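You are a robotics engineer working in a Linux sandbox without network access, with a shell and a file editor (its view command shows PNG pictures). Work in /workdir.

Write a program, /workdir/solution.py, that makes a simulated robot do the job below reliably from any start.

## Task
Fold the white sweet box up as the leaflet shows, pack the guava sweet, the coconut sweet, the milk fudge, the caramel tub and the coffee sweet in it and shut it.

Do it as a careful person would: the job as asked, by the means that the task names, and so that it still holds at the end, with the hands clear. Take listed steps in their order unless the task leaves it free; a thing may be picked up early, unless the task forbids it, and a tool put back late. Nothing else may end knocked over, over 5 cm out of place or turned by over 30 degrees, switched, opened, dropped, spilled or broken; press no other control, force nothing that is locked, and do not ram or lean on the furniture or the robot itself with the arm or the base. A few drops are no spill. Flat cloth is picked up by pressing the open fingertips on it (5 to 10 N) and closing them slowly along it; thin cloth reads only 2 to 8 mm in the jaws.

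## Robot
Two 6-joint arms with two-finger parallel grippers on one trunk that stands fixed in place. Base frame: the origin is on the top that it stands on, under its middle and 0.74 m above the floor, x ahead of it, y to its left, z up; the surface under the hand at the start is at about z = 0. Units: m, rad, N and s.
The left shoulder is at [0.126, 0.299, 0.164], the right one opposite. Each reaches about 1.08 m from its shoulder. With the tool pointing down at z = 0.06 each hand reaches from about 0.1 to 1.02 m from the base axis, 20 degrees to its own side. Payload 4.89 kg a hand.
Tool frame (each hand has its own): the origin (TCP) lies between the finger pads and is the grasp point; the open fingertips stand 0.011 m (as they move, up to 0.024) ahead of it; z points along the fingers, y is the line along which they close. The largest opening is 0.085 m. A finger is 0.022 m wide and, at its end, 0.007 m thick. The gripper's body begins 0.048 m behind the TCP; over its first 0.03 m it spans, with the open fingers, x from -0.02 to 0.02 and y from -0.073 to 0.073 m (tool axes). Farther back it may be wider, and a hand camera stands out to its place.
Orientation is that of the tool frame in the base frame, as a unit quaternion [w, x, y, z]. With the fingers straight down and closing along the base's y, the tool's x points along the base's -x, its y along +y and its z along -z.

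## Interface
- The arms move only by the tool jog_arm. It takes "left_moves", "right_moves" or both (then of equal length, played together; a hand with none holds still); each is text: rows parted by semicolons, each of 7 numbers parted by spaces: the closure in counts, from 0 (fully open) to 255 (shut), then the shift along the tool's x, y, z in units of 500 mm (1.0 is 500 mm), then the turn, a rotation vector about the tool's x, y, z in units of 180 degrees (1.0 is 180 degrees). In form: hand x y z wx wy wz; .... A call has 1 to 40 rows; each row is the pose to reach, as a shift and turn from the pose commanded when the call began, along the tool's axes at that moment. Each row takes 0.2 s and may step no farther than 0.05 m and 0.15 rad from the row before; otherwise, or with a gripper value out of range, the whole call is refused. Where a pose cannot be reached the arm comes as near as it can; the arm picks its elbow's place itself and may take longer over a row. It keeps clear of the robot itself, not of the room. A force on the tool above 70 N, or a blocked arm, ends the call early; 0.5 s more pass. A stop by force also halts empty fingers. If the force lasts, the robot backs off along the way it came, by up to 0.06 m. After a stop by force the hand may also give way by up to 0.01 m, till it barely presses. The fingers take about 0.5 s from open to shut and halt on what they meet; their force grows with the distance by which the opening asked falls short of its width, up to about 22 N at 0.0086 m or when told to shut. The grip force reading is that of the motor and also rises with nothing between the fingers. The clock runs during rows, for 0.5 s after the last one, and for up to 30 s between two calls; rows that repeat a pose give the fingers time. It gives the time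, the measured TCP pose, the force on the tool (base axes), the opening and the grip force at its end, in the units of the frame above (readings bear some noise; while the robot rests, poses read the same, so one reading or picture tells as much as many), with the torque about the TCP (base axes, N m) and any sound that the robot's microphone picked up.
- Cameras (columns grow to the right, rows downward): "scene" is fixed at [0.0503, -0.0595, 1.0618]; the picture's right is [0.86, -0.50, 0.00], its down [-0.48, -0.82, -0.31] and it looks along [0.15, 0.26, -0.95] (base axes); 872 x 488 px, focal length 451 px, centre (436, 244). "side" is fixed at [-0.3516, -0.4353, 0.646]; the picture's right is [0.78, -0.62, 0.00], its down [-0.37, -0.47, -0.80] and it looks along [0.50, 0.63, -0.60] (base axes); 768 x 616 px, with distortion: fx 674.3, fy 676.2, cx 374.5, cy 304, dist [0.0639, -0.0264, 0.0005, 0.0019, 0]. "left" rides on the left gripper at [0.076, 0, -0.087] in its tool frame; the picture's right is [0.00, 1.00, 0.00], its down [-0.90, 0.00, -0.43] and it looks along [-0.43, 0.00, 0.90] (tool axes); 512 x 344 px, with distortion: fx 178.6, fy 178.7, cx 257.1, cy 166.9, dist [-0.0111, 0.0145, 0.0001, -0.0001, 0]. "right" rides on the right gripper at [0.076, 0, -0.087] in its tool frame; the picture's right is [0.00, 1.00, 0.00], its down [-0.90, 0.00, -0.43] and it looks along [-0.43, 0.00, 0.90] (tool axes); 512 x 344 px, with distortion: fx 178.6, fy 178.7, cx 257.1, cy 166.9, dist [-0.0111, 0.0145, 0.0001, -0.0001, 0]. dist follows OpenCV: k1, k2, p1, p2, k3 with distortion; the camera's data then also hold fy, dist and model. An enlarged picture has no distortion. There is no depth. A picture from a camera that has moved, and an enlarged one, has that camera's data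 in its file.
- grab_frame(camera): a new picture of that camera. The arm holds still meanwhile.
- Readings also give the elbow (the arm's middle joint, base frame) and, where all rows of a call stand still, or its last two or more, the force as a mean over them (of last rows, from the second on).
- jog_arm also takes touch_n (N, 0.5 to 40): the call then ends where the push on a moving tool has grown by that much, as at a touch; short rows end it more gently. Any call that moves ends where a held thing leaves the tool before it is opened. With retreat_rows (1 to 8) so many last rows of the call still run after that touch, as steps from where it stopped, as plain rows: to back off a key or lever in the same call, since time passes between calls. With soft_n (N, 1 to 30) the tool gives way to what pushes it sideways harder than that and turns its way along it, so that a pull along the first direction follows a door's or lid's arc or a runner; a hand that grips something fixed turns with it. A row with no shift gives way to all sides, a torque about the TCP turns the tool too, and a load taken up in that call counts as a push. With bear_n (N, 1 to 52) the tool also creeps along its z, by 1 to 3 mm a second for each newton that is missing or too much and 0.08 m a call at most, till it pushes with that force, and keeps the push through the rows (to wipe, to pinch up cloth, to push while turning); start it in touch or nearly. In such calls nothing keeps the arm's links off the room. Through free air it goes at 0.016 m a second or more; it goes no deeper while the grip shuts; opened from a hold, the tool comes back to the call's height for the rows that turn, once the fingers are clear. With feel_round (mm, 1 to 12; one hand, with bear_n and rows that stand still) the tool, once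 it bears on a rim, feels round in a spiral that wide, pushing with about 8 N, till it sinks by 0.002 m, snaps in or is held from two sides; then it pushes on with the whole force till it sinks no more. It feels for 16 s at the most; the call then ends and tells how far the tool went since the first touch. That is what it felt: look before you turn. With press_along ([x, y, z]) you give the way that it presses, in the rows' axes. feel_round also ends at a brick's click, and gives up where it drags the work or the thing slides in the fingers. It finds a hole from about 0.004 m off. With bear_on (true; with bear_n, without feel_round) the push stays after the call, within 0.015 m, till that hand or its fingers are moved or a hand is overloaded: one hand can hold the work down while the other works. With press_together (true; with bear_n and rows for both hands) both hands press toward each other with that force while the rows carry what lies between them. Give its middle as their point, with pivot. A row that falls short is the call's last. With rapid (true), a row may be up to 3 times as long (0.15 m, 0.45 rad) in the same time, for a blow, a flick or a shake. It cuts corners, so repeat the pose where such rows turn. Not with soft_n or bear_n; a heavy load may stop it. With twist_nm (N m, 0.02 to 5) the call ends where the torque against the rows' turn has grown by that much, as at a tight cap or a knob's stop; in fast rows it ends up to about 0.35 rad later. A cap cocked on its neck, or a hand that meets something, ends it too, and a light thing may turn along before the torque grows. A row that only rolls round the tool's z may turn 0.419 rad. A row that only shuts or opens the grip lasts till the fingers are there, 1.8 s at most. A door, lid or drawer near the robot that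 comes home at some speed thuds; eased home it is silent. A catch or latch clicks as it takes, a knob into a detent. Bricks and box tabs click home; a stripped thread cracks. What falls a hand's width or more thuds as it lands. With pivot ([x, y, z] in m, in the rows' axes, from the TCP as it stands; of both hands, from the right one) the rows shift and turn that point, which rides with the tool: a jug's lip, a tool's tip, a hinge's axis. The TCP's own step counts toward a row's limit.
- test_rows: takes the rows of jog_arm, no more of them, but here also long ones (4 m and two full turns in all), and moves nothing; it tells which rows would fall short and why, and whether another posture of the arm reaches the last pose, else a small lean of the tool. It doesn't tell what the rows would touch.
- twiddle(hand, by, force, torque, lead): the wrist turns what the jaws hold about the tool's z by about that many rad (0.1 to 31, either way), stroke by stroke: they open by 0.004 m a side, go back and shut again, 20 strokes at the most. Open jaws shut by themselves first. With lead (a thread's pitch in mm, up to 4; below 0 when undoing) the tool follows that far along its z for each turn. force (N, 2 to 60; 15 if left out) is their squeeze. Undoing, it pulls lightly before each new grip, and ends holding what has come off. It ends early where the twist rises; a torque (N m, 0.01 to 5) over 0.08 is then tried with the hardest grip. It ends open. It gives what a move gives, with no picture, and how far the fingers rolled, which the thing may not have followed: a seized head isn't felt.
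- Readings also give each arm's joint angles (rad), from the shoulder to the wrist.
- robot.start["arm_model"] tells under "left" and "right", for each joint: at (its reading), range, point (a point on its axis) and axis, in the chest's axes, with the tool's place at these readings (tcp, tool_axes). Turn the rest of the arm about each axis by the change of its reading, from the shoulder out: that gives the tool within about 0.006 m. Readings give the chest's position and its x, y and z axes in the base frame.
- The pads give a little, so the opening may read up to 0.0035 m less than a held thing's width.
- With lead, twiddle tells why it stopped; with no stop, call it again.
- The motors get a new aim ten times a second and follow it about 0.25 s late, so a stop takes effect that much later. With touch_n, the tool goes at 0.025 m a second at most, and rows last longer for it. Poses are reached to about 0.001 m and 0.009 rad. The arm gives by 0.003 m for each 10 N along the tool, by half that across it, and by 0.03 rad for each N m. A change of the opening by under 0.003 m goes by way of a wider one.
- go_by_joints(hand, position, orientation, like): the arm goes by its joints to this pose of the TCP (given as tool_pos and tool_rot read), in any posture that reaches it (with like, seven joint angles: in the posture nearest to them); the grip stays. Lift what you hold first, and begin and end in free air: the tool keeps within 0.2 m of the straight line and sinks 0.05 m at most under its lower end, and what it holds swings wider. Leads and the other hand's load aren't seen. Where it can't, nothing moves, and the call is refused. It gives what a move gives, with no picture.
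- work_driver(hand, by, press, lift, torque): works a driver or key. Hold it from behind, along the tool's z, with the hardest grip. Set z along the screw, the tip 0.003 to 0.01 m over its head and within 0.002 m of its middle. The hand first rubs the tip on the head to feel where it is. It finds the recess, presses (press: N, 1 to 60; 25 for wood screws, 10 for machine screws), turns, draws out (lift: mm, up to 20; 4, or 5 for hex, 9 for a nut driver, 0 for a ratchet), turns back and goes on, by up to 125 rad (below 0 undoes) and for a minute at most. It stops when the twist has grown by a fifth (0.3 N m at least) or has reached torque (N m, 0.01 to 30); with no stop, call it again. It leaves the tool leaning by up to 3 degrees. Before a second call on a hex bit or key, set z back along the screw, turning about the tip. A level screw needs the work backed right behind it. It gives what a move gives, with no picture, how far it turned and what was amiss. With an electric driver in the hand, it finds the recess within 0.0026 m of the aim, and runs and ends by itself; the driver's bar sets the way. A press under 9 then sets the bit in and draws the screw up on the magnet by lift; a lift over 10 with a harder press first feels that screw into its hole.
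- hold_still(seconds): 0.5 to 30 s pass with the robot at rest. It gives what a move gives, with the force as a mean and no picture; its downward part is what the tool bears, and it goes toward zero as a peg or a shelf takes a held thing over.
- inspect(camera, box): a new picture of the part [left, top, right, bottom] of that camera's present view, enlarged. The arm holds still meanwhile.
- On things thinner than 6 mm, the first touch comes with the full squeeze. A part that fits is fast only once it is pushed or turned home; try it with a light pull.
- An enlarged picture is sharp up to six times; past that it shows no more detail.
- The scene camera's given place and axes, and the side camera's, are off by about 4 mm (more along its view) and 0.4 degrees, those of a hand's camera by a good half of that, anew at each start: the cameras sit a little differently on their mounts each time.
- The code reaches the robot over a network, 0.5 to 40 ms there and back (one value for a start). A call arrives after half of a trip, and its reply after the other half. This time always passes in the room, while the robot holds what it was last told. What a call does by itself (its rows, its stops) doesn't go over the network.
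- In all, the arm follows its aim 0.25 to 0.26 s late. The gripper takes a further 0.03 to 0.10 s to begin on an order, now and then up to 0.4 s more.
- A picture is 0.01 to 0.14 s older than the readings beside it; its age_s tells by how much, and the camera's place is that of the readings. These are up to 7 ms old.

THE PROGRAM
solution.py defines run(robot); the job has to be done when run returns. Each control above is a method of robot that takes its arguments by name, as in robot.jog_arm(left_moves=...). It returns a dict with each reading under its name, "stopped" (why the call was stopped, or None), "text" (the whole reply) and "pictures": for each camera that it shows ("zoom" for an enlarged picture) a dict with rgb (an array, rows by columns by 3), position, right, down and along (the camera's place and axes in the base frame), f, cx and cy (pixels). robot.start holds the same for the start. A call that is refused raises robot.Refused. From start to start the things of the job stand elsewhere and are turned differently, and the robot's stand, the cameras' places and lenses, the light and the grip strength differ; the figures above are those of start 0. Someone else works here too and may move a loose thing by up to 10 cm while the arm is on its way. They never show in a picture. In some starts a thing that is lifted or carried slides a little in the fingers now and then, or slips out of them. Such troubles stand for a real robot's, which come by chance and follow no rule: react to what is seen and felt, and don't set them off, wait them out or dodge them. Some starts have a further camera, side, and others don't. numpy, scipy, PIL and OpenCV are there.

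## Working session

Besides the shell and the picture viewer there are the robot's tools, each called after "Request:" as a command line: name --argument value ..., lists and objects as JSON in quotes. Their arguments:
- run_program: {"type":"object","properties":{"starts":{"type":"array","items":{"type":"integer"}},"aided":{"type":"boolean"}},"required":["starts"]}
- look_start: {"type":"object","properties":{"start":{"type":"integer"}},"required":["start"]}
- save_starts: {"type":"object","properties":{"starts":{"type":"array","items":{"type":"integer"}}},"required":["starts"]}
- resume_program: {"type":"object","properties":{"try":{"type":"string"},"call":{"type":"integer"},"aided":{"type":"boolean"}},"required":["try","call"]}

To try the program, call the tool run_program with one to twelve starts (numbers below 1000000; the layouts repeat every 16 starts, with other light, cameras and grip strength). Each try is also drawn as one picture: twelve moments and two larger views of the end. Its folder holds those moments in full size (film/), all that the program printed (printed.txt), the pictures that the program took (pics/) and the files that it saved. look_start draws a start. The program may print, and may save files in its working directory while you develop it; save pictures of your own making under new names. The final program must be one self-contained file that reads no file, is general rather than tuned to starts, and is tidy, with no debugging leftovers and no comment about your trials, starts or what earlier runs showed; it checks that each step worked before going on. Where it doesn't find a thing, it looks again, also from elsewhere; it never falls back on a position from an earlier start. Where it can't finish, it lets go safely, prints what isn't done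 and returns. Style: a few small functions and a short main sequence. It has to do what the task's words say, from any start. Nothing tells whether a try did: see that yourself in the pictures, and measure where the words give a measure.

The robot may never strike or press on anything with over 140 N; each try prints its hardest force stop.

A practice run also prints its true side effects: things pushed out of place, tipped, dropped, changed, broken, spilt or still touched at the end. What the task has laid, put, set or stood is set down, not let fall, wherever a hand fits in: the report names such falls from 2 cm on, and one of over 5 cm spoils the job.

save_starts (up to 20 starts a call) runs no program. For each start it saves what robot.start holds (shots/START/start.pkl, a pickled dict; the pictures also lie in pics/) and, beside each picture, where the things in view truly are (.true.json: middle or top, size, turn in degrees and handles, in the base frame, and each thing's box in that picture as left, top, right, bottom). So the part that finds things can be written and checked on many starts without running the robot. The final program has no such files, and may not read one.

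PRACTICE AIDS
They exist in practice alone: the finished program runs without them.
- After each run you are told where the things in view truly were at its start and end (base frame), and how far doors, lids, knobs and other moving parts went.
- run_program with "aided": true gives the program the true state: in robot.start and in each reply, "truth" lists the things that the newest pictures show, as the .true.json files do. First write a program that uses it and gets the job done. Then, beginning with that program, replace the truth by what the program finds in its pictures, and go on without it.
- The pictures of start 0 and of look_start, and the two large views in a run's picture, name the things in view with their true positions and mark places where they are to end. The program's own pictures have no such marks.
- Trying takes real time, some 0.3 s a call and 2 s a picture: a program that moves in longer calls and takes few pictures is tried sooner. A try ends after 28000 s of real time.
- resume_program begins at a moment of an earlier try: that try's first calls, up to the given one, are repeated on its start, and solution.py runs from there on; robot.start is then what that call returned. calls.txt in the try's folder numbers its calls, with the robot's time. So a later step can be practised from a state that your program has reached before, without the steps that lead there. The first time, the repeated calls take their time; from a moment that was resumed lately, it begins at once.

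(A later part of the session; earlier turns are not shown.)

```bash
cd /workdir && ls && ls src dev runs | head -150 && cat exp.sh && cat last.sh
```

```text
__pycache__
dev
exp.sh
last.sh
pics
runs
shots
solution.py
src
start0
dev:
e1.py
e10.py
e11.py
e12.py
e13.py
e14.py
e15.py
e16.py
e17.py
e18.py
e19.py
e2.py
e20.py
e21.py
e22.py
e23.py
e24.py
e25.py
e3.py
e4.py
e5.py
e6.py
e7.py
e8.py
e9.py
k1.py
k10.py
k2.py
k3.py
k4.py
k5.py
k6.py
k7.py
k8.py
k9.py
kin.py
lib0.py
mock.py
o1.py
o2.py
o20.py
o21.py
o22.py
o23.py
o24.py
o2h.py
o3.py
o4.py
o5.py
o6.py
o7.py
o8.py
o9.py
opt.py
p1.py
p2.py
replay.py
side.py
stops.py
tools.py
x1.py

runs:
002_start14
003_start14
004_start12
005_start12
006_start12
007_start12
008_start12
009_start13
010_start12
011_start12
012_start12
013_start12
014_start12
015_start12
016_start12
017_start12
018_start12
018_start13
018_start15
019_start12
020_start12
021_start12
022_start12
023_start12
024_start12
025_start12
026_start12
027_start12
028_start12
029_start12
030_start12
031_start12
032_start12
033_start12
034_start12
035_start12
036_start12
037_start12
038_start12
039_start12
040_start12
041_start12
042_start13
042_start14
042_start3
043_start14
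043_start15
043_start3
043_start6
044_start6
045_start14
045_start3
045_start6
045_start9
046_start14
046_start3
046_start6
046_start9
047_start14
048_start0
048_start1
048_start10
048_start2
048_start3
048_start9

src:
a_core.py
c_fold.py
d_main0.py
z_dev.py
#!/bin/bash
cd /workdir; cat src/a_core.py $(ls src/b_*.py 2>/dev/null) src/c_fold.py src/z_dev.py src/d_main0.py $1 > solution.py; python3 -m py_compile solution.py && echo built
#!/bin/bash
# last.sh run-glob [width] [grep]
cd /workdir; date; for d in $(ls -d runs/$1*/); do echo $d; grep -E "${3:-.}" $d/log.txt | sed -E 's/ +/ /g; s/\[ /[/g' | sed -E "s/(rbe|lbe|rfe|lfe|rs|ls|fw|wt|iw|llw|rlw)=(87|88|89|90|91|92|93|94);? ?//g" | cut -c1-${2:-200}; done
```

```bash
cd /workdir && cat src/a_core.py
```

```text
"""Fold the sweet box as its leaflet shows, pack the five sweets in it and shut it.

The box's own frame has its origin in the middle of the base, x across the side walls and
y toward the front wall. Lengths within a Frame are in mm, all angles in degrees.
"""
import re

import cv2
import numpy as np
from scipy.spatial.transform import Rotation

HANDS = ("left", "right")
OTHER = {"left": "right", "right": "left"}
SIDE = {"left": -1, "right": 1}     # the side wall that each hand works on
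UP = np.array([0.0, 0.0, 1.0])
DOWN = np.diag([-1.0, 1.0, -1.0])   # tool axes with the fingers straight down
SHUT = 255
STAY = None                         # a waypoint that repeats the one before


class Failed(Exception):
    """A step did not come out as it should."""


def require(condition, trouble):
    if not condition:
        raise Failed(trouble)


# ---------------------------------------------------------------- poses

def about(axis, degrees):
    return Rotation.from_euler(axis, degrees, degrees=True).as_matrix()


def sin(degrees):
    return np.sin(np.radians(degrees))


def cos(degrees):
    return np.cos(np.radians(degrees))


def tip_reach(gap):
    """How far (m) the fingertips stand ahead of the TCP with the jaws gap mm apart."""
    return (np.sqrt(57.5 ** 2 - (gap / 2 - 5.7) ** 2) - 33.5) / 1000


def closure(gap):
    return int(np.clip(round(SHUT * (1 - gap / 85)), 0, SHUT))


def jaws(tips, along, across, gap=0):
    """The waypoint with the fingertips' middle at tips, pointing along, closing across."""
    axes = np.column_stack([np.cross(across, along), across, along])
    return tips - along * tip_reach(gap), axes, closure(gap)


def shut(pose):
    return pose[0], pose[1], SHUT


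def shifted(pose, by):
    return pose[0] + by, pose[1], pose[2]


class Frame:
    """A level frame on the table, with its origin at (x, y) m."""

    def __init__(self, x, y, yaw):
        self.origin, self.yaw, self.axes = np.array([x, y, 0.0]), yaw, about("z", yaw)

    def point(self, *mm):
        return self.origin + self.axes @ mm / 1000

    def local(self, point):
        return (point - self.origin) @ self.axes * 1000

    def moved(self, x, y, yaw=0):
        return Frame(*self.point(x, y, 0)[:2], self.yaw + yaw)

    def tool(self, x, y, z, yaw=0, lean_x=0, lean_y=0, gap=0):
        """Fingers down with their lowest corner at z, the wrist leaning toward +x and +y."""
        lean = Rotation.from_rotvec(np.radians([-lean_y, lean_x, 0])).as_matrix()
        axes = self.axes @ lean @ about("z", yaw) @ DOWN
        corner = 11 * abs(axes[2, 0]) + 4.2 * abs(axes[2, 1])
        return jaws(self.point(x, y, z + corner), axes[:, 2], axes[:, 1], gap)


TABLE = Frame(0, 0, 0)


# ---------------------------------------------------------------- moving

def rows_through(start, way, step, turn):
    """Cut a list of waypoints into rows that the arm accepts."""
    rows = []
    for goal in way:
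        goal = start if goal is STAY else goal
        shift = goal[0] - start[0]
        swing = Rotation.from_matrix(start[1].T @ goal[1]).as_rotvec()
        count = max(1, int(np.ceil(max(np.linalg.norm(shift) / step, np.linalg.norm(swing) / turn) - 1e-6)))
        rows += [(start[0] + shift * k, start[1] @ Rotation.from_rotvec(swing * k).as_matrix(), goal[2])
                 for k in np.arange(1, count + 1) / count]
        start = goal
    return rows


class Arms:
    """Moves the hands through waypoints (position, axes, closure) in the base frame.

    After mirror() the hands swap their names and y its sign, in readings and moves alike.
    """

    def __init__(self, robot):
        self.robot, self.now, self.heard = robot, robot.start, ""
        self.real, self.flip = {hand: hand for hand in HANDS}, np.ones(3)
        self.goal = {hand: (*self.pose(hand), closure(self.gap(hand))) for hand in HANDS}
        self.aim = dict(self.goal)      # what the robot holds; a stop parts it from the goal
        restore(self)  # dev

    def mirror(self):
        self.real, self.flip = OTHER, np.array([1, -1, 1])
        self.goal = {OTHER[hand]: (*self.reflect(position, axes), grip) for hand, (position, axes, grip) in self.goal.items()}
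        self.aim = dict(self.goal)

    def reflect(self, position, axes):
        return position * self.flip, axes * np.outer(self.flip, self.flip)

    def reading(self, hand, name):
        return np.array(self.now[f"{self.real[hand]}_{name}"])

    def pose(self, hand):
        return self.reflect(self.reading(hand, "tool_pos"), Rotation.from_quat(np.roll(self.reading(hand, "tool_rot"), -1)).as_matrix())

    def gap(self, hand):
        return self.reading(hand, "grip_width") * 1000

    def force(self, hand):
        return self.reading(hand, "contact_force") * self.flip

    def tips(self, hand):
        position, axes = self.pose(hand)
        return position + axes[:, 2] * tip_reach(self.gap(hand))

    def wait(self, seconds):
        self.now = self.robot.hold_still(seconds=seconds)

    def rise(self, hand, mm=85):
        self.go(hand, shifted(self.goal[hand], UP * mm / 1000))

    def go(self, hand, *way, step=0.04, turn=0.13):
        """Card that springs off a finger ends a call as a lost load does: the rest is then sent anew."""
        rows = rows_through(self.aim[hand], way, step, turn)
        for _ in range(len(rows) // 40 + 6):
            done = self.play(hand, rows[:40])
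            rows = rows_through(self.aim[hand], rows[done:], 0.045, 0.145)
            if not rows:
                return
        raise Failed(f"the {self.real[hand]} hand keeps being stopped")

    def text(self, hand, rows):
        position, axes = self.aim[hand][:2]
        lines = []
        for row in rows:
            shift, swing = self.reflect((row[0] - position) @ axes, axes.T @ row[1])
            numbers = np.r_[shift / 0.5, Rotation.from_matrix(swing).as_rotvec() / np.pi]
            lines.append(f"{row[2]} " + " ".join(f"{n:.6f}" for n in numbers))
        return ";".join(lines)

    def play(self, hand, rows):
        """Send one call, and give the number of rows that it finished."""
        moves, other = {hand: rows}, OTHER[hand]
        if self.aim[other] is not self.goal[other]:
            moves[other] = [self.goal[other]] * len(rows)
        self.now = self.robot.jog_arm(**{self.real[h] + "_moves": self.text(h, moves[h]) for h in moves})
        self.heard += " ".join(re.findall(r"heard:.*", self.now["text"]))
        for h in moves:
            self.aim[h] = self.goal[h] = moves[h][-1]
        stop = self.now["stopped"]
        short = "out of reach" in self.now["text"] and np.linalg.norm(self.pose(hand)[0] - rows[-1][0]) > 0.004
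        if stop or short:
            self.aim.update({h: (*self.pose(h), self.goal[h][2]) for h in (HANDS if stop else [hand])})
        keep(self)  # dev
        if short or stop and "left the tool" not in stop:
            self.goal = dict(self.aim)
            raise Failed(stop or f"the {self.real[hand]} hand cannot reach its place")
        row = re.search(r"row (\d+)", stop or "")
        return int(row[1]) - 1 if row else len(rows)
```

```bash
cd /workdir && cat src/c_fold.py
```

```text
# ---------------------------------------------------------------- holding and carrying

PARK = {"left": TABLE.tool(-190, 200, 120, -90, -10), "right": TABLE.tool(215, 130, 130, 90, 5)}
JAWS_ACROSS_WALL = {"left": -90, "right": 90}


def park(arms, hand):
    arms.rise(hand)
    arms.go(hand, PARK[hand])


def pin(arms, hand, box, x, y, posture, depth=6.5):
    """Hold the base down with the shut fingers; posture is (yaw, lean_x, lean_y) on the table."""
    spot = Frame(*box.point(x, y, 0)[:2], 0)
    touch = spot.tool(0, 0, 3, *posture)
    inward = touch[1][:, 2] / -touch[1][2, 2] * [0.75, 0.75, 1] / 1000
    arms.go(hand, *[spot.tool(0, 0, z, *posture) for z in (85, 10, 7, 5, 3)],
            *[shifted(touch, inward * mm) for mm in (2, 4, 3 + depth)], STAY)
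    say(arms, 'pin', hand)  # dev
    require(arms.force(hand)[2] > 4 and arms.tips(hand)[2] < 0.02, "the base is not held down")


def pinch(arms, hand, what, *way, least=1.5, most=5.5):
    """Go along way, shut the jaws at its end and check that card is between them."""
    arms.go(hand, *way[:-1], shut(way[-1]), STAY, STAY)
    say(arms, 'pinch ' + what, hand)  # dev
    require(least < arms.gap(hand) < most, f"the {what} is not between the fingers")


def frames_through(box, *goals):
    frames = []
    for goal in goals:
        count = 1 + int(abs(goal.yaw - box.yaw) / 6)
        frames += [Frame(*(box.origin + (goal.origin - box.origin) * k)[:2], box.yaw + (goal.yaw - box.yaw) * k)
                   for k in np.arange(1, count + 1) / count]
        box = goal
    return frames


class WallGrip:
    """One hand's grip on its side wall, at y along it, by which the box is slid and turned."""

    def __init__(self, arms, hand, box, y, lean_y, lean):
        self.arms, self.hand, self.box, self.y, self.lean_y, self.lean = arms, hand, box, y, lean_y, lean
        pinch(arms, hand, "side wall", self.pose(box, 85, 40), STAY, *[self.pose(box, 22, gap) for gap in (40, 20, 8, 3)])

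    def pose(self, box, height, gap, lean=None, out=0):
        side = SIDE[self.hand]
        position, axes, grip = box.tool(0, 0, height, JAWS_ACROSS_WALL[self.hand], 0, self.lean_y, gap)
        tilt = box.axes @ about("y", side * (self.lean if lean is None else lean)) @ box.axes.T
        return box.point(side * (91.5 + out), self.y, 1.5) + tilt @ (position - box.origin), tilt @ axes, grip

    def carry(self, *goals, lean=None):
        frames = frames_through(self.box, *goals)
        leans = np.linspace(self.lean, self.lean if lean is None else lean, len(frames) + 1)[1:]
        self.arms.go(self.hand, *[shut(self.pose(frame, 22, 3, k)) for frame, k in zip(frames, leans)], STAY, step=0.015)
        say(self.arms, 'carried', self.hand)  # dev
        self.box, self.lean = frames[-1], leans[-1]
        return self.box

    def release(self):
        out = 10 - self.lean / 2
        self.arms.go(self.hand, self.pose(self.box, 22, 12), self.pose(self.box, 22, 44, out=out), STAY,
                     self.pose(self.box, 85, 44, out=out))
        say(self.arms, 'released', self.hand)  # dev


def front_grip(box, z, gap):
    return box.tool(40, 81, z, 180, 20, 0, gap)


def grip_front(arms, box):
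    pinch(arms, "right", "front wall", front_grip(box, 80, 40), STAY,
          *[front_grip(box, 18, gap) for gap in (40, 16, 9)], least=7, most=12)


def carry_by_front(arms, box, goal):
    arms.go("right", *[shut(front_grip(frame, 18, 9)) for frame in frames_through(box, goal)], STAY, step=0.01)
    say(arms, 'carried', 'right')  # dev
    return goal


def release_front(arms, box):
    arms.go("right", front_grip(box, 18, 36), STAY, front_grip(box, 80, 36))


# ---------------------------------------------------------------- walls and ears

def feel_edge(arms, hand, hinge, length, at, push):
    """Set the fingertip down beyond a flat panel and push on its edge.

    hinge has x pointing out along the panel, and at(r, z) is the finger's pose against it.
    Gives how much farther out than thought the edge lies and the r and z of the push, or None.
    """
    z = -0.3
    arms.go(hand, at(length + 7, 70), STAY, *[at(length + 7, height) for height in (8, 5, 3, 1, z)], STAY, STAY, STAY)
    while arms.force(hand)[2] < 1.6 and z > -2.5:
        z -= 0.6
        arms.go(hand, at(length + 7, z), STAY, STAY, STAY)
    r = length - 1.5
    while r > length - 14:
        arms.go(hand, at(r, z), STAY, STAY, step=0.003)
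        force = arms.force(hand) @ hinge.axes[:, 0]
        if force > push:
            free = at(length, z)
            log('   edge', round(float(hinge.local(arms.pose(hand)[0])[0] - hinge.local(free[0])[0]), 1), 'r', round(r - length, 1), 'f', round(force, 1), 'z', round(z, 1))  # dev
            return hinge.local(arms.pose(hand)[0])[0] - hinge.local(free[0])[0], r, z
        r -= (1.5 * push - force) / 3.5
    say(arms, 'no edge', hand)  # dev
    return None


def fold_wall(arms, hand, box, y, lean_y, lean):
    """Lever a side wall up by its edge, then crease it well past upright so that it stays."""
    side, length = SIDE[hand], 49

    def at(r, z, lean=-3):
        return hinge.tool(r + 4.6, 0, z, 90, lean, lean_y * side)

    for attempt in range(5):
        hinge = box.moved(side * 91.5, y + (0, 4, -4)[attempt % 3], 90 - 90 * side)
        edge = feel_edge(arms, hand, hinge, length, at, 8)
        if edge:
            hinge, z = hinge.moved(edge[0], 0), edge[2]
            arms.go(hand, *[at(length * cos(a) - 3, 0.97 * length * sin(a) + z) for a in (0, 2, 5, 9, 14, 20, 27, 33)], STAY)
            say(arms, 'first', hand)  # dev
            arms.go(hand, at(length + 4, 0.4 * length), at(length + 4, 1.5), at(length - 1, 1.5), step=0.015)
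            arms.go(hand, *[at(length * cos(a) - 3, length * (sin(a) - 0.2) + 1.5) for a in (12, 16, 22, 30, 40, 50, 60)], STAY)
            say(arms, 'second', hand)  # dev
            if np.linalg.norm(arms.force(hand)) > 5:
                break
        arms.rise(hand, 30)
    else:
        raise Failed("a side wall does not come up")
    arms.go(hand, *[at(r, z, lean) for r, z in ((-15, 33), (-35, 24), (-41, 14), (-43, 9), (-43, 6))], STAY, step=0.012)
    say(arms, 'over', hand)  # dev
    require(arms.force(hand)[2] > 8, "a side wall is not creased")
    arms.wait(6)
    arms.go(hand, *[at(r, z, lean) for r, z in ((-35, 24), (-12, 34), (12, 36), (12, 75))], step=0.02)
    say(arms, 'set', hand)  # dev


def fold_ear(arms, hand, box, end, lean_y, lean_out):
    """Sweep an ear round against the inside of its wall, pinch the crease, and set the wall upright."""
    side = SIDE[hand]

    def at(inward, beyond, gap, lean=0, z=11):
        """The inner finger's place from the ear's hinge."""
        return box.tool(side * (91.5 - inward + gap / 2), end * (81 + beyond), z,
                        JAWS_ACROSS_WALL[hand], side * lean_out * lean, lean_y, gap)

    # the ear would jam on the flat panels beside it if its wall leant inward
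    arms.go(hand, at(20, -27, 40, z=75), STAY, at(20, -27, 40, z=30), at(4, -27, 32, z=30), at(-6, -27, 30, z=30), STAY,
            at(6, -27, 32, z=30), at(6, -27, 32, z=75))
    say(arms, 'leant', hand)  # dev
    arms.go(hand, at(-58, 22, 8, 1, 75), STAY, at(-58, 22, 8, 1), STAY)
    say(arms, 'beside', hand)  # dev
    arms.go(hand, at(-32, 22, 8, 1), at(-20, 32, 14, 1), at(-5, 41, 22, 1), at(14, 42, 38, 1), at(34, 26, 60, 1),
            at(33, 8, 60, 0.6), at(31, -10, 58, 0.2), at(26, -27, 52), STAY, step=0.01)
    say(arms, 'swept', hand)  # dev
    arms.go(hand, at(15, -27, 28), at(8, -27, 14), at(4, -27, 5), STAY, STAY, STAY)
    say(arms, 'pinched', hand)  # dev
    require(6.3 < arms.gap(hand) < 12, "an ear is not folded in")
    arms.go(hand, *[at(gap - 4, -27, gap) for gap in (24, 38, 52, 62, 70)], STAY, STAY, step=0.015)
    say(arms, 'opened', hand)  # dev
    arms.go(hand, at(60, -30, 70), at(60, -30, 70, z=45), at(52, -22, 70, z=75), step=0.015)
    say(arms, 'ear', hand)  # dev


def raise_front(arms, box):
    """Lift the front panels by their outer edge till the wall stands."""
    hand, length = "right", 104

    def at(r, z, roll=0):
        return hinge.tool(r + 5.4, 0, z, 85, -2, roll)

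    def lift(r, z):
        arms.go(hand, at(r, z + 1, 10), at(r, z + 2, 20), at(r - 0.5, z + 3, 30), STAY, STAY)
        say(arms, 'rolled', hand)  # dev
        for angles in ((8, 12, 16), (20, 25, 30), (36, 42, 48), (54, 60, 66)):
            bends = [(a, a + min(a, 22)) for a in angles]
            arms.go(hand, *[at(r - length + 51 * cos(a) + 53 * cos(b) + 1.5 * sin(b), z + 51 * sin(a) + 53 * sin(b) - 11, 30)
                            for a, b in bends], STAY, STAY, STAY, step=0.008)
            say(arms, f'up{angles[-1]}', hand)  # dev
            if angles[-1] <= 30 and np.linalg.norm(arms.force(hand)) < 2.5:
                return False
        return True

    for attempt in range(5):
        hinge = box.moved((12, 7, 15)[attempt % 3], 84, 90)
        edge = feel_edge(arms, hand, hinge, length, at, 6 + attempt / 2)
        if edge and lift(*edge[1:]):
            return
        arms.rise(hand, 30)
    raise Failed("the front wall does not come up")


def over_front(hinge, r, z, gap=0, lean=0):
    """The jaws across the front wall, with the inner finger's face at r from its hinge."""
    axes = hinge.axes @ about("y", lean) @ about("z", 90) @ DOWN
    return jaws(hinge.point(r + gap / 2 * cos(lean), 0, z - gap / 2 * sin(lean)), axes[:, 2], axes[:, 1], gap)


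def roll_over(arms, hinge):
    """Fold the rim and the inner wall down over the ears."""
    hand = "right"
    arms.go(hand, *[over_front(hinge, *place) for place in ((10, 86), (-11, 84, 0, 8), (-27, 77, 0, 12))], STAY, step=0.01)
    say(arms, 'up', hand)  # dev
    arms.go(hand, *[over_front(hinge, -27, 77, gap, 12 - gap / 10) for gap in range(6, 49, 6)], STAY)
    for place in ((-33, 68.7, 48, 7), (-36.5, 56, 48, 6), (-35.6, 43.4, 42, 4), (-30.5, 32, 35, 2),
                  (-27, 22, 31), (-27, 13, 31), (-24, 6, 27)):
        arms.go(hand, over_front(hinge, *place), STAY, step=0.006)
        say(arms, f'at{place[1]}', hand)  # dev
        require(arms.force(hand)[2] < 22, "the inner wall does not go down")
    squeeze(arms, hinge)


def squeeze(arms, hinge):
    hand = "right"
    for middle, z in ((-7, 6), (-4, 6), (-2, 7), (0, 8), (0, 11), (1, 14)):     # the arm helps the inner finger
        arms.go(hand, shut(over_front(hinge, middle - 5, z, 10)), STAY, STAY, STAY)
        say(arms, 'squeeze', hand)  # dev
        if arms.gap(hand) < 12:
            break
    require(arms.gap(hand) < 12, "the inner wall does not close on the ears")
    arms.go(hand, over_front(hinge, -8, z, 10), over_front(hinge, -18, z, 30), STAY, STAY, over_front(hinge, -18, 75, 30))
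    say(arms, 'open', hand)  # dev


def lock_tabs(arms, hinge, clicks):
    """Press on the rim; if the tabs stick, draw the inner wall down between the sliding fingers."""
    hand = "right"
    for _ in range(3):
        arms.go(hand, *[hinge.tool(-5, 12, z, 90) for z in (75, 75, 75, 57)])
        for z in (52, 49, 46, 43):
            arms.go(hand, hinge.tool(-5, 12, z, 90), STAY, STAY)
            say(arms, f'rim{z}', hand)  # dev
        arms.rise(hand, 35)
        if arms.heard.count("click") >= clicks + 2:
            return
        places = ((75, 30), (75, 30), (20, 30), (20, 0), (20, 0), (20, 0), (17, 0), (15, 6), (13, 6), (12, 9), (12, 30), (12, 30), (75, 30))
        arms.go(hand, *[over_front(hinge, -3.5 - gap / 2, z, gap) for z, gap in places])
    raise Failed("the tabs do not click home")


# ---------------------------------------------------------------- the lid

def lid_frame(box, back, bend):
    """The lid's hinge and axes, with the back wall raised by back and the lid bent on by bend."""
    return box.point(0, -84 - 49 * cos(back), 1.5 + 49 * sin(back)), box.axes @ about("x", -back - bend)


def on_flap(box, back, bend, fold, r, gap, x=0):
    hinge, lid = lid_frame(box, back, bend)
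    flap = lid @ about("x", -fold)
    return jaws(hinge + (lid @ [x, -158, 0] - flap[:, 1] * r) / 1000, flap[:, 1], flap[:, 2], gap)


def raise_lid(arms, box):
    """Crease the back wall by swinging the lid up by its flap; it springs back to about half-way."""
    hand = "left"
    pinch(arms, hand, "lid flap", on_flap(box, 0, 0, 0, 70, 60), STAY, on_flap(box, 0, 0, 0, 18, 60), on_flap(box, 0, 0, 0, 18, 3))
    arms.go(hand, *[shut(on_flap(box, a, min(a / 2, 14), min(0, 51 - a), 18, 3)) for a in range(10, 91, 10)], STAY, step=0.03)
    say(arms, 'lid up', hand)  # dev
    arms.wait(3)
    arms.go(hand, *[shut(on_flap(box, a, a / 5 - 4, min(0, 51 - a), 18, 3)) for a in (80, 70, 60, 50, 45)], STAY, step=0.03)
    arms.go(hand, on_flap(box, 45, 5, 0, 18, 85), STAY, on_flap(box, 45, 5, 0, 70, 85))
    say(arms, 'free', hand)  # dev


def fold_wing(arms, box, side):
    """Turn a wing up between the fingers, as far as they fit under it."""
    hand = "left"
    hinge, lid = lid_frame(box, 45, 5)

    def at(fold, gap=3, off=0):
        wing = lid @ about("y", -side * fold)
        along = wing @ about("z", side * 10)[:, 1]
        tips = hinge + (lid @ [side * 88, -116, 0] + wing[:, 0] * side * 36 - along * off) / 1000
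        return jaws(tips, along, -side * wing[:, 2], gap)

    pinch(arms, hand, "lid wing", at(0, 85, 95), STAY, at(0, 85), at(0))
    arms.go(hand, *[shut(at(a)) for a in range(8, 145, 8)], STAY, turn=0.14)
    say(arms, 'rolled', hand)  # dev
    arms.go(hand, *[shut(at(a)) for a in range(136, 95, -8)], STAY, turn=0.14)
    arms.go(hand, at(92, 30), at(84, 30), STAY, at(84, 30, 95))
    say(arms, 'free', hand)  # dev


PHI = 55  # dev


def crease_wing(arms, box, side):
    """Push the standing wing over from the lid's corner and pinch it flat on the lid."""
    hand = "left"
    hinge, lid = lid_frame(box, 38, 5)
    along = lid @ about("z", side * PHI)[:, 1]

    def at(inward, above, below, off=0):
        tips = hinge + (lid @ [side * (88 - inward), -112, (above - below) / 2] - along * off) / 1000
        return jaws(tips, along, -side * lid[:, 2], above + below)

    arms.go(hand, at(-22, 22, 18, 70), STAY, at(-22, 22, 18), STAY)
    say(arms, 'beside', hand)  # dev
    arms.go(hand, at(0, 22, 18), at(8, 22, 8), at(16, 23, 0), at(20, 18, 0), STAY, STAY, step=0.006)
    say(arms, 'swept', hand)  # dev
    arms.go(hand, at(20, 10, 1), at(20, 3.5, 1.5), STAY, STAY, STAY)
    say(arms, 'pinched', hand)  # dev
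    require(6 < arms.gap(hand) < 13, "a lid wing is not creased")
    arms.go(hand, at(20, 20, 4), at(8, 24, 12), at(-22, 24, 18), STAY, at(-22, 24, 18, 70), step=0.015)
    say(arms, 'creased', hand)  # dev


def fold_flap(arms, box):
    """Crease the flap only part of the way: its spring is what keeps the lid shut."""
    hand = "left"

    def at(back, fold, r=22, gap=3):
        return on_flap(box, back, 3, fold, r, gap, x=40)

    pinch(arms, hand, "lid flap", at(42, 0, 75, 85), at(42, -32, 70, 85), STAY, at(42, -32, 22, 85), at(42, -32))
    arms.go(hand, *[shut(at(np.interp(a, (40, 100), (42, 28)), a)) for a in np.linspace(-24, 100, 18)], STAY, turn=0.14)
    say(arms, 'bent', hand)  # dev
    arms.wait(3)
    arms.go(hand, *[shut(at(np.interp(a, (65, 100), (38, 28)), a)) for a in np.linspace(100, 65, 6)],
            at(38, 60, 22, 40), STAY, at(38, 60, 75, 40))
    say(arms, 'free', hand)  # dev


def behind_lid(box, back, bend, along, rise, off=0):
    """The shut fingers, raised by rise, with their tips on the lid's outer face."""
    hinge, lid = lid_frame(box, back, bend)
    axes = box.axes @ about("x", -rise)
    depth = 1.5 + off + 4.2 * abs(cos(back + bend - rise))
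    return jaws(hinge + lid @ [0, -along, -depth] / 1000, axes[:, 1], axes[:, 2])


def on_lid(box, slope, beyond, tilt, gap=0, off=0):
    """One finger on top of the nearly shut lid, beyond mm short of its front edge."""
    hinge, lid = lid_frame(box, 88, 92 - slope)
    axes = lid @ about("x", tilt)
    tips = hinge + (lid @ [0, beyond - 158, -1.5] + axes[:, 2] * gap / 2 - axes[:, 1] * off) / 1000
    return jaws(tips, axes[:, 1], axes[:, 2], gap)


def astride_flap(box, slope, fold, tilt, off=0):
    """One finger on the lid and the other on the flap's face, 24 mm below its crease."""
    beyond = -24 * cos(tilt + fold) / cos(tilt)
    return on_lid(box, slope, beyond, tilt, beyond * sin(tilt) + 24 * sin(tilt + fold) + 3, off)


def lower_lid(arms, box):
    """The left hand pushes the lid over while the right one keeps the box from sliding."""
    def fence(off, z):
        return box.tool(0, 94.4 + off, z, 90, 0, 38)

    arms.go("right", fence(30, 100), STAY, fence(10, 18), fence(0, 18), STAY)
    say(arms, 'fence', 'right')  # dev
    arms.go("left", behind_lid(box, 35, 0, 250, 8), behind_lid(box, 0, 0, 230, 0, 10), behind_lid(box, 0, 0, 140, 0, 10),
            behind_lid(box, 20, 0, 120, 0), behind_lid(box, 45, 0, 100, 8), STAY)
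    for stretch in (((60, 5), (75, 10), (88, 15), (90, 25), (90, 37)), ((90, 47),), ((90, 54), (90, 60), (90, 66))):
        arms.go("left", *[behind_lid(box, back, bend, np.interp(bend, (25, 66), (100, 70)), (back + bend - 5) / 5)
                          for back, bend in stretch], STAY, step=0.015)
        say(arms, f's{stretch[-1]}', 'left')  # dev
        require(np.linalg.norm(arms.force("left")) < 12, "the lid does not come down")
    arms.go("right", fence(20, 40), fence(45, 100), box.tool(0, 130, 125, 0, 0, 10, 60))


def tuck_flap(arms, box):
    """The right hand bends the flap in behind the front wall and presses the lid home."""
    hand, axes = "right", box.axes @ about("x", -25)

    def fence(y, z):
        return jaws(box.point(0, y, z), axes[:, 1], axes[:, 2])

    arms.go(hand, *[astride_flap(box, 24, 58, 68, off) for off in (25, 8, 2)], STAY)
    say(arms, 'on lid', hand)  # dev
    arms.go("left", behind_lid(box, 90, 66, 50, 30, 12), fence(-105, 75), fence(-100, 36), fence(-92, 36), fence(-88, 36), STAY)
    for place in ((23, 60, 67), (22, 70, 60), (21, 82, 51), (20, 93, 43), (19, 103, 36), (16, 103, 36), (13, 103, 36), (11.5, 101, 37)):
        arms.go(hand, astride_flap(box, *place), STAY, STAY)
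        say(arms, f'v{place}', hand)  # dev
    arms.go(hand, on_lid(box, 11, 23, 50, 36), on_lid(box, 10, 24, 70, 36), on_lid(box, 9, 25, 88, 30), on_lid(box, 9, 25, 88), STAY)
    for slope in (5, 2, 0):
        arms.go(hand, on_lid(box, slope, 25, 90 - slope), STAY)
        say(arms, f'press{slope}', hand)  # dev
    arms.wait(5)
    arms.go("left", fence(-120, 40), fence(-200, 100))
    arms.go(hand, on_lid(box, 0, 25, 90, 0, 20), STAY, on_lid(box, 0, 25, 90, 0, 90))
    say(arms, 'off', hand)  # dev
```

```bash
cd /workdir && cat src/z_dev.py src/d_main0.py
```

```text
def log(*a):
    with open('log.txt', 'a') as f: print(*a, file=f)
def truth_line(r, m=False):
    out = []
    for t in r.get('truth') or []:
        n = t['name']
        if n == 'white sweet box': out.append(f"BOX {[round(v*1000*k) for v, k in zip(t['centre'], (1, -1 if m else 1, 1))]} {((-t['yaw'] if m else t['yaw'] - 180) + 135) % 360 - 135:.0f} t{t['tilt']}")
        elif 'now' in t and abs(t['now']) > 0.7: out.append(f"{''.join(w[0] for w in n[16:].split())}={t['now']:.0f}")
    return '; '.join(out[:1] + sorted(out[1:]))
def thing(r, n): return next((t for t in r.get('truth') or [] if t['name'] == n), None)
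def extra(r):
    keys = ('time', 'left_', 'right_', 'chest', 'left joints', 'right joints', 'head')
    return ' | '.join(l for l in r['text'].split('\n') if l and not l.startswith(keys) and 'stops so far' not in l)
def say(arms, tag, h):
    L = arms.now
    log(f"[{L['time']:.1f}] {tag} {h[0]}: p={np.round(arms.pose(h)[0]*1000).astype(int).tolist()} F={np.round(arms.force(h),1).tolist()} w={arms.gap(h):.1f} || {truth_line(L, arms.flip[1] < 0)}".replace(', ', ','))
def keep(arms, **more):
    import json
    r = arms.now
    if extra(r) and not more: log(f"   [{r['time']:.1f}] !", extra(r)[:170])
    d = {k: v for k, v in r.items() if k not in ('pictures', 'text')}
    d.update(flip=arms.flip, goal=arms.goal, aim=arms.aim, same={h: arms.aim[h] is arms.goal[h] for h in HANDS}, **more)
    with open('states.txt', 'a') as f: print(json.dumps(d, default=lambda a: np.asarray(a).tolist()), file=f)
def restore(arms):
    import glob, json
    L = arms.now
    if L['time'] <= 0: return
    for f in sorted(glob.glob('/workdir/runs/*/states.txt'))[::-1]:
        m = [r for r in map(json.loads, open(f)) if 'aim' in r and abs(r['time'] - L['time']) < 0.3 and all(np.abs(np.array(r[h + '_tool_pos']) - L[h + '_tool_pos']).max() < 5e-4 for h in HANDS)]
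        if m:
            m = m[-1]; un = lambda v: (np.array(v[0]), np.array(v[1]), v[2])
            if m.get('flip', [1, 1])[1] < 0: arms.mirror()
            arms.goal = {h: un(v) for h, v in m['goal'].items()}
            arms.aim = {h: arms.goal[h] if m['same'][h] else un(v) for h, v in m['aim'].items()}
            log('restored', f); return
    log('NOT restored')


# ---------------------------------------------------------------- aided stand-ins
def snap(arms, tag, box):
    for h in HANDS:
        r = arms.robot.grab_frame(camera=arms.real[h]); arms.now = r
        cam = r['pictures'][arms.real[h]]; keep(arms, tag=tag, cam=h)
        P = np.array([box.point(x, y, z) for x in (-150, 150) for y in (-200, 200) for z in (0, 50)]) * arms.flip - cam['position']
        d = np.maximum(P @ cam['along'], 0.02); uv = np.stack([P @ cam['right'] / d, P @ cam['down'] / d], 1) * cam['f'] + [cam['cx'], cam['cy']]
        lo = np.clip(uv.min(0), 0, [400, 260]); hi = np.clip(uv.max(0), lo + 80, [512, 344])
        arms.now = arms.robot.inspect(camera=arms.real[h], box=[int(v) for v in (*lo, *hi)]); keep(arms, tag=tag, cam=h + ' zoom')
def see(arms, tag, guess=None):
    t = thing(arms.now, 'white sweet box')
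    if hasattr(arms.robot, 'worst') and guess: return guess
    box = Frame(*(t['centre'] * arms.flip)[:2], ((t['yaw'] - 180 if arms.flip[1] > 0 else -t['yaw']) + 135) % 360 - 135)
    if SNAP and not hasattr(arms.robot, 'worst'): snap(arms, tag, box)
    return box
SNAP = True
SWEETS = {"guava sweet": (36, (-30, 30), 20), "coconut sweet": (48, (-52, -31), 20), "milk fudge": (44, (0, -31), 10),
          "caramel tub": (48, (52, -31), 0), "coffee sweet": (34, (30, 30), 20)}
def board_edge(arms):
    t = thing(arms.robot.start, 'sweets board'); a = np.radians((t['yaw'] % 180) - 90) * arms.flip[1]; c = t['centre'] * arms.flip
    return min(c[0] - 0.036 - np.tan(a) * (y - c[1]) for y in np.clip([0.05, 0.35], c[1] - 0.22, c[1] + 0.22))
def pack(arms, box, name):
    width, slot, lean = SWEETS[name]
    def find():
        t = thing(arms.now, name) or thing(arms.robot.start, name)
        return Frame(*(t['centre'] * arms.flip)[:2], (0 if width == 48 else (t['yaw'] * arms.flip[1] + 45) % 90 - 45) - 90)
    sweet = find(); place = box.moved(*slot); lean = lean if sweet.origin[1] < 0.4 else 20
    def at(F, z, gap=width): return F.tool(0, 0, z, 0, lean, 0, gap)
    for z in (100, 38, 38, 38):
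        arms.go('right', at(sweet, z, width + 22), STAY)
        if SNAP and not hasattr(arms.robot, 'worst'):
            arms.now = arms.robot.grab_frame(camera=arms.real['right']); keep(arms, tag=name, cam='right')
        old, sweet = sweet, find()
        if np.linalg.norm(old.origin - sweet.origin) > 0.004: log('MOVED', name, old.origin, sweet.origin, z); arms.go('right', at(old, 100, width + 22), at(sweet, 100, width + 22))
        elif z < 50: break
    pinch(arms, 'right', name, at(sweet, 38, width + 22), at(sweet, 12, width + 22), at(sweet, 12), least=width - 4, most=width + 4)
    arms.go('right', shut(at(sweet, 95)), shut(at(place, 95)), STAY); say(arms, 'above', 'right'); SNAP and not hasattr(arms.robot, 'worst') and (setattr(arms, 'now', arms.robot.grab_frame(camera=arms.real['right'])), keep(arms, tag='above ' + name, cam='right'))
    arms.go('right', *[shut(at(place, z)) for z in (20, 12, 10)], STAY); say(arms, 'down', 'right')
    arms.go('right', at(place, 10, width + 7), STAY, STAY, at(place, 95, width + 7))
PIN_RIGHT = (30, -25, (160, 24, -10)); PIN_EARS = (48, 25, (180, 27, -5)); PIN_LEFT = (-35, 12, (-25, -25, 0)); PIN_TURNED = (-10, -66, (-88, -37, 0))
def bring_blank(arms, x):
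    for i in range(9):
        box = see(arms, 'blank'); turned = box.yaw > 90; box = box.moved(0, 0, -180 * turned)
        goal = np.array([min(box.origin[0], x), 0.19 + 0.0012 * box.yaw, 0]); d = goal - box.origin
        if np.linalg.norm(d) < 0.008: return box, turned
        pin(arms, 'right', box, *PIN_RIGHT, depth=1)
        arms.go('right', shifted(arms.goal['right'], d / 0.8), STAY, step=0.012); say(arms, 'drag', 'right')
        arms.rise('right')
SURVEY = {'left': TABLE.tool(300, 200, 250, 0, 20, 0, 85), 'right': TABLE.tool(300, -200, 250, 0, 20, 0, 85)}
def job(arms):
    for h in sorted(HANDS, key=lambda h: -abs(arms.pose(h)[0][1]) if False else abs(arms.pose(h)[0][1])): arms.go(h, SURVEY[h], STAY)
    if see(arms, 'survey').origin[1] < 0: arms.mirror()
    edge = board_edge(arms); ax = min(0.03, edge - 0.178); bx = min(0.03, edge - 0.218); px = min(0.078, edge - 0.112); log('edge', edge)
    arms.go('left', TABLE.tool(100, 150, 220, -30), TABLE.tool(-100, 170, 170, -60), PARK['left'])
    arms.go('right', TABLE.tool(290, 0, 220, 45), PARK['right'])
    box, turned = bring_blank(arms, ax)
    if turned:
        pin(arms, 'right', box, *PIN_RIGHT); see(arms, 'pinned r', box); fold_wall(arms, 'left', box, 27, -13, 8); park(arms, 'right'); arms.go('right', TABLE.tool(300, -50, 200, 90))
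        g = WallGrip(arms, 'left', box, 0, 0, 3); g.carry(Frame(min(bx, 0), 0.235, 30), Frame(min(bx, 0), 0.235, 140), Frame(ax, 0.195, 180)); g.release()
        arms.go('left', TABLE.tool(100, 150, 170, 30), TABLE.tool(-100, 170, 170, -60), PARK['left']); arms.go('right', PARK['right'])
        box = see(arms, 'half turned', Frame(ax, 0.195, 0))
    pin(arms, 'right', box, *PIN_RIGHT); box = see(arms, 'pinned', box); fold_wall(arms, 'left', box, 27, -13, 8); box = see(arms, 'wall1', box); park(arms, 'right')
    g = WallGrip(arms, 'left', box, -18, -10, 6); box = g.carry(Frame(ax, 0.174, 0), lean=1); g.release()
    pin(arms, 'left', box, *PIN_LEFT); box = see(arms, 'wall1 pinned', box); 
    if not turned: fold_wall(arms, 'right', box, -45, 0, 3); box = see(arms, 'wall2', box)
    fold_ear(arms, 'right', box, -1, 0, 12)
    park(arms, 'left'); pin(arms, 'right', box, *PIN_EARS); box = see(arms, 'ear1', box)
    fold_ear(arms, 'left', box, -1, 10, 15); box = see(arms, 'ear2', box)
    fold_ear(arms, 'left', box, 1, -17, 15); box = see(arms, 'ear3', box)
    arms.go('left', PARK['left'], TABLE.tool(-250, 330, 150, -90, -10)); arms.rise('right'); arms.go('right', box.tool(91, 35, 100, 135, 10))
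    g = WallGrip(arms, 'right', box, 35, 8, 3)
    box = g.carry(Frame(min(ax, 0.02), 0.195, -15), Frame(min(bx, 0), 0.195, -45), Frame(min(bx, 0.01), 0.195, -70), Frame(bx, 0.205, -90), lean=2)
    g.release(); arms.go('right', TABLE.tool(200, 100, 100, 0))
    pin(arms, 'left', box, *PIN_TURNED); box = see(arms, 'turned', box)
    fold_ear(arms, 'right', box, 1, 10, 10); box = see(arms, 'ear4', box)
    raise_front(arms, box); hinge = box.moved(12, 84, 90); roll_over(arms, hinge); lock_tabs(arms, hinge, 0); box = see(arms, 'front', box)
    arms.rise('left', 90); grip_front(arms, box)
    arms.go('left', TABLE.tool(-200, 215, 150, -90, -45), TABLE.tool(-330, 205, 100, -90, -70))
    box = carry_by_front(arms, box, Frame(0.03, 0.195, -90)); box = see(arms, 'held', box)
    raise_lid(arms, box); see(arms, 'lid', box); fold_wing(arms, box, -1); crease_wing(arms, box, -1); fold_wing(arms, box, 1); crease_wing(arms, box, 1); see(arms, 'wings', box); fold_flap(arms, box)
    arms.go('left', TABLE.tool(-280, 200, 260, -90, -70))
    box = carry_by_front(arms, box, Frame(px, 0.195, -90)); release_front(arms, box)
    arms.go('right', TABLE.tool(250, 150, 130, 0), TABLE.tool(280, 200, 130, -90)); box = see(arms, 'open', box)
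    for n in SWEETS: pack(arms, box, n)
    box = see(arms, 'packed', box)
    lower_lid(arms, box); tuck_flap(arms, box); arms.wait(3); see(arms, 'shut', box); say(arms, 'end', 'right')
def run(robot):
    arms = Arms(robot)
    try: job(arms)
    except Failed as e: log('FAILED', e); print('FAILED', e); say(arms, 'end', 'right'); say(arms, 'end', 'left')
```

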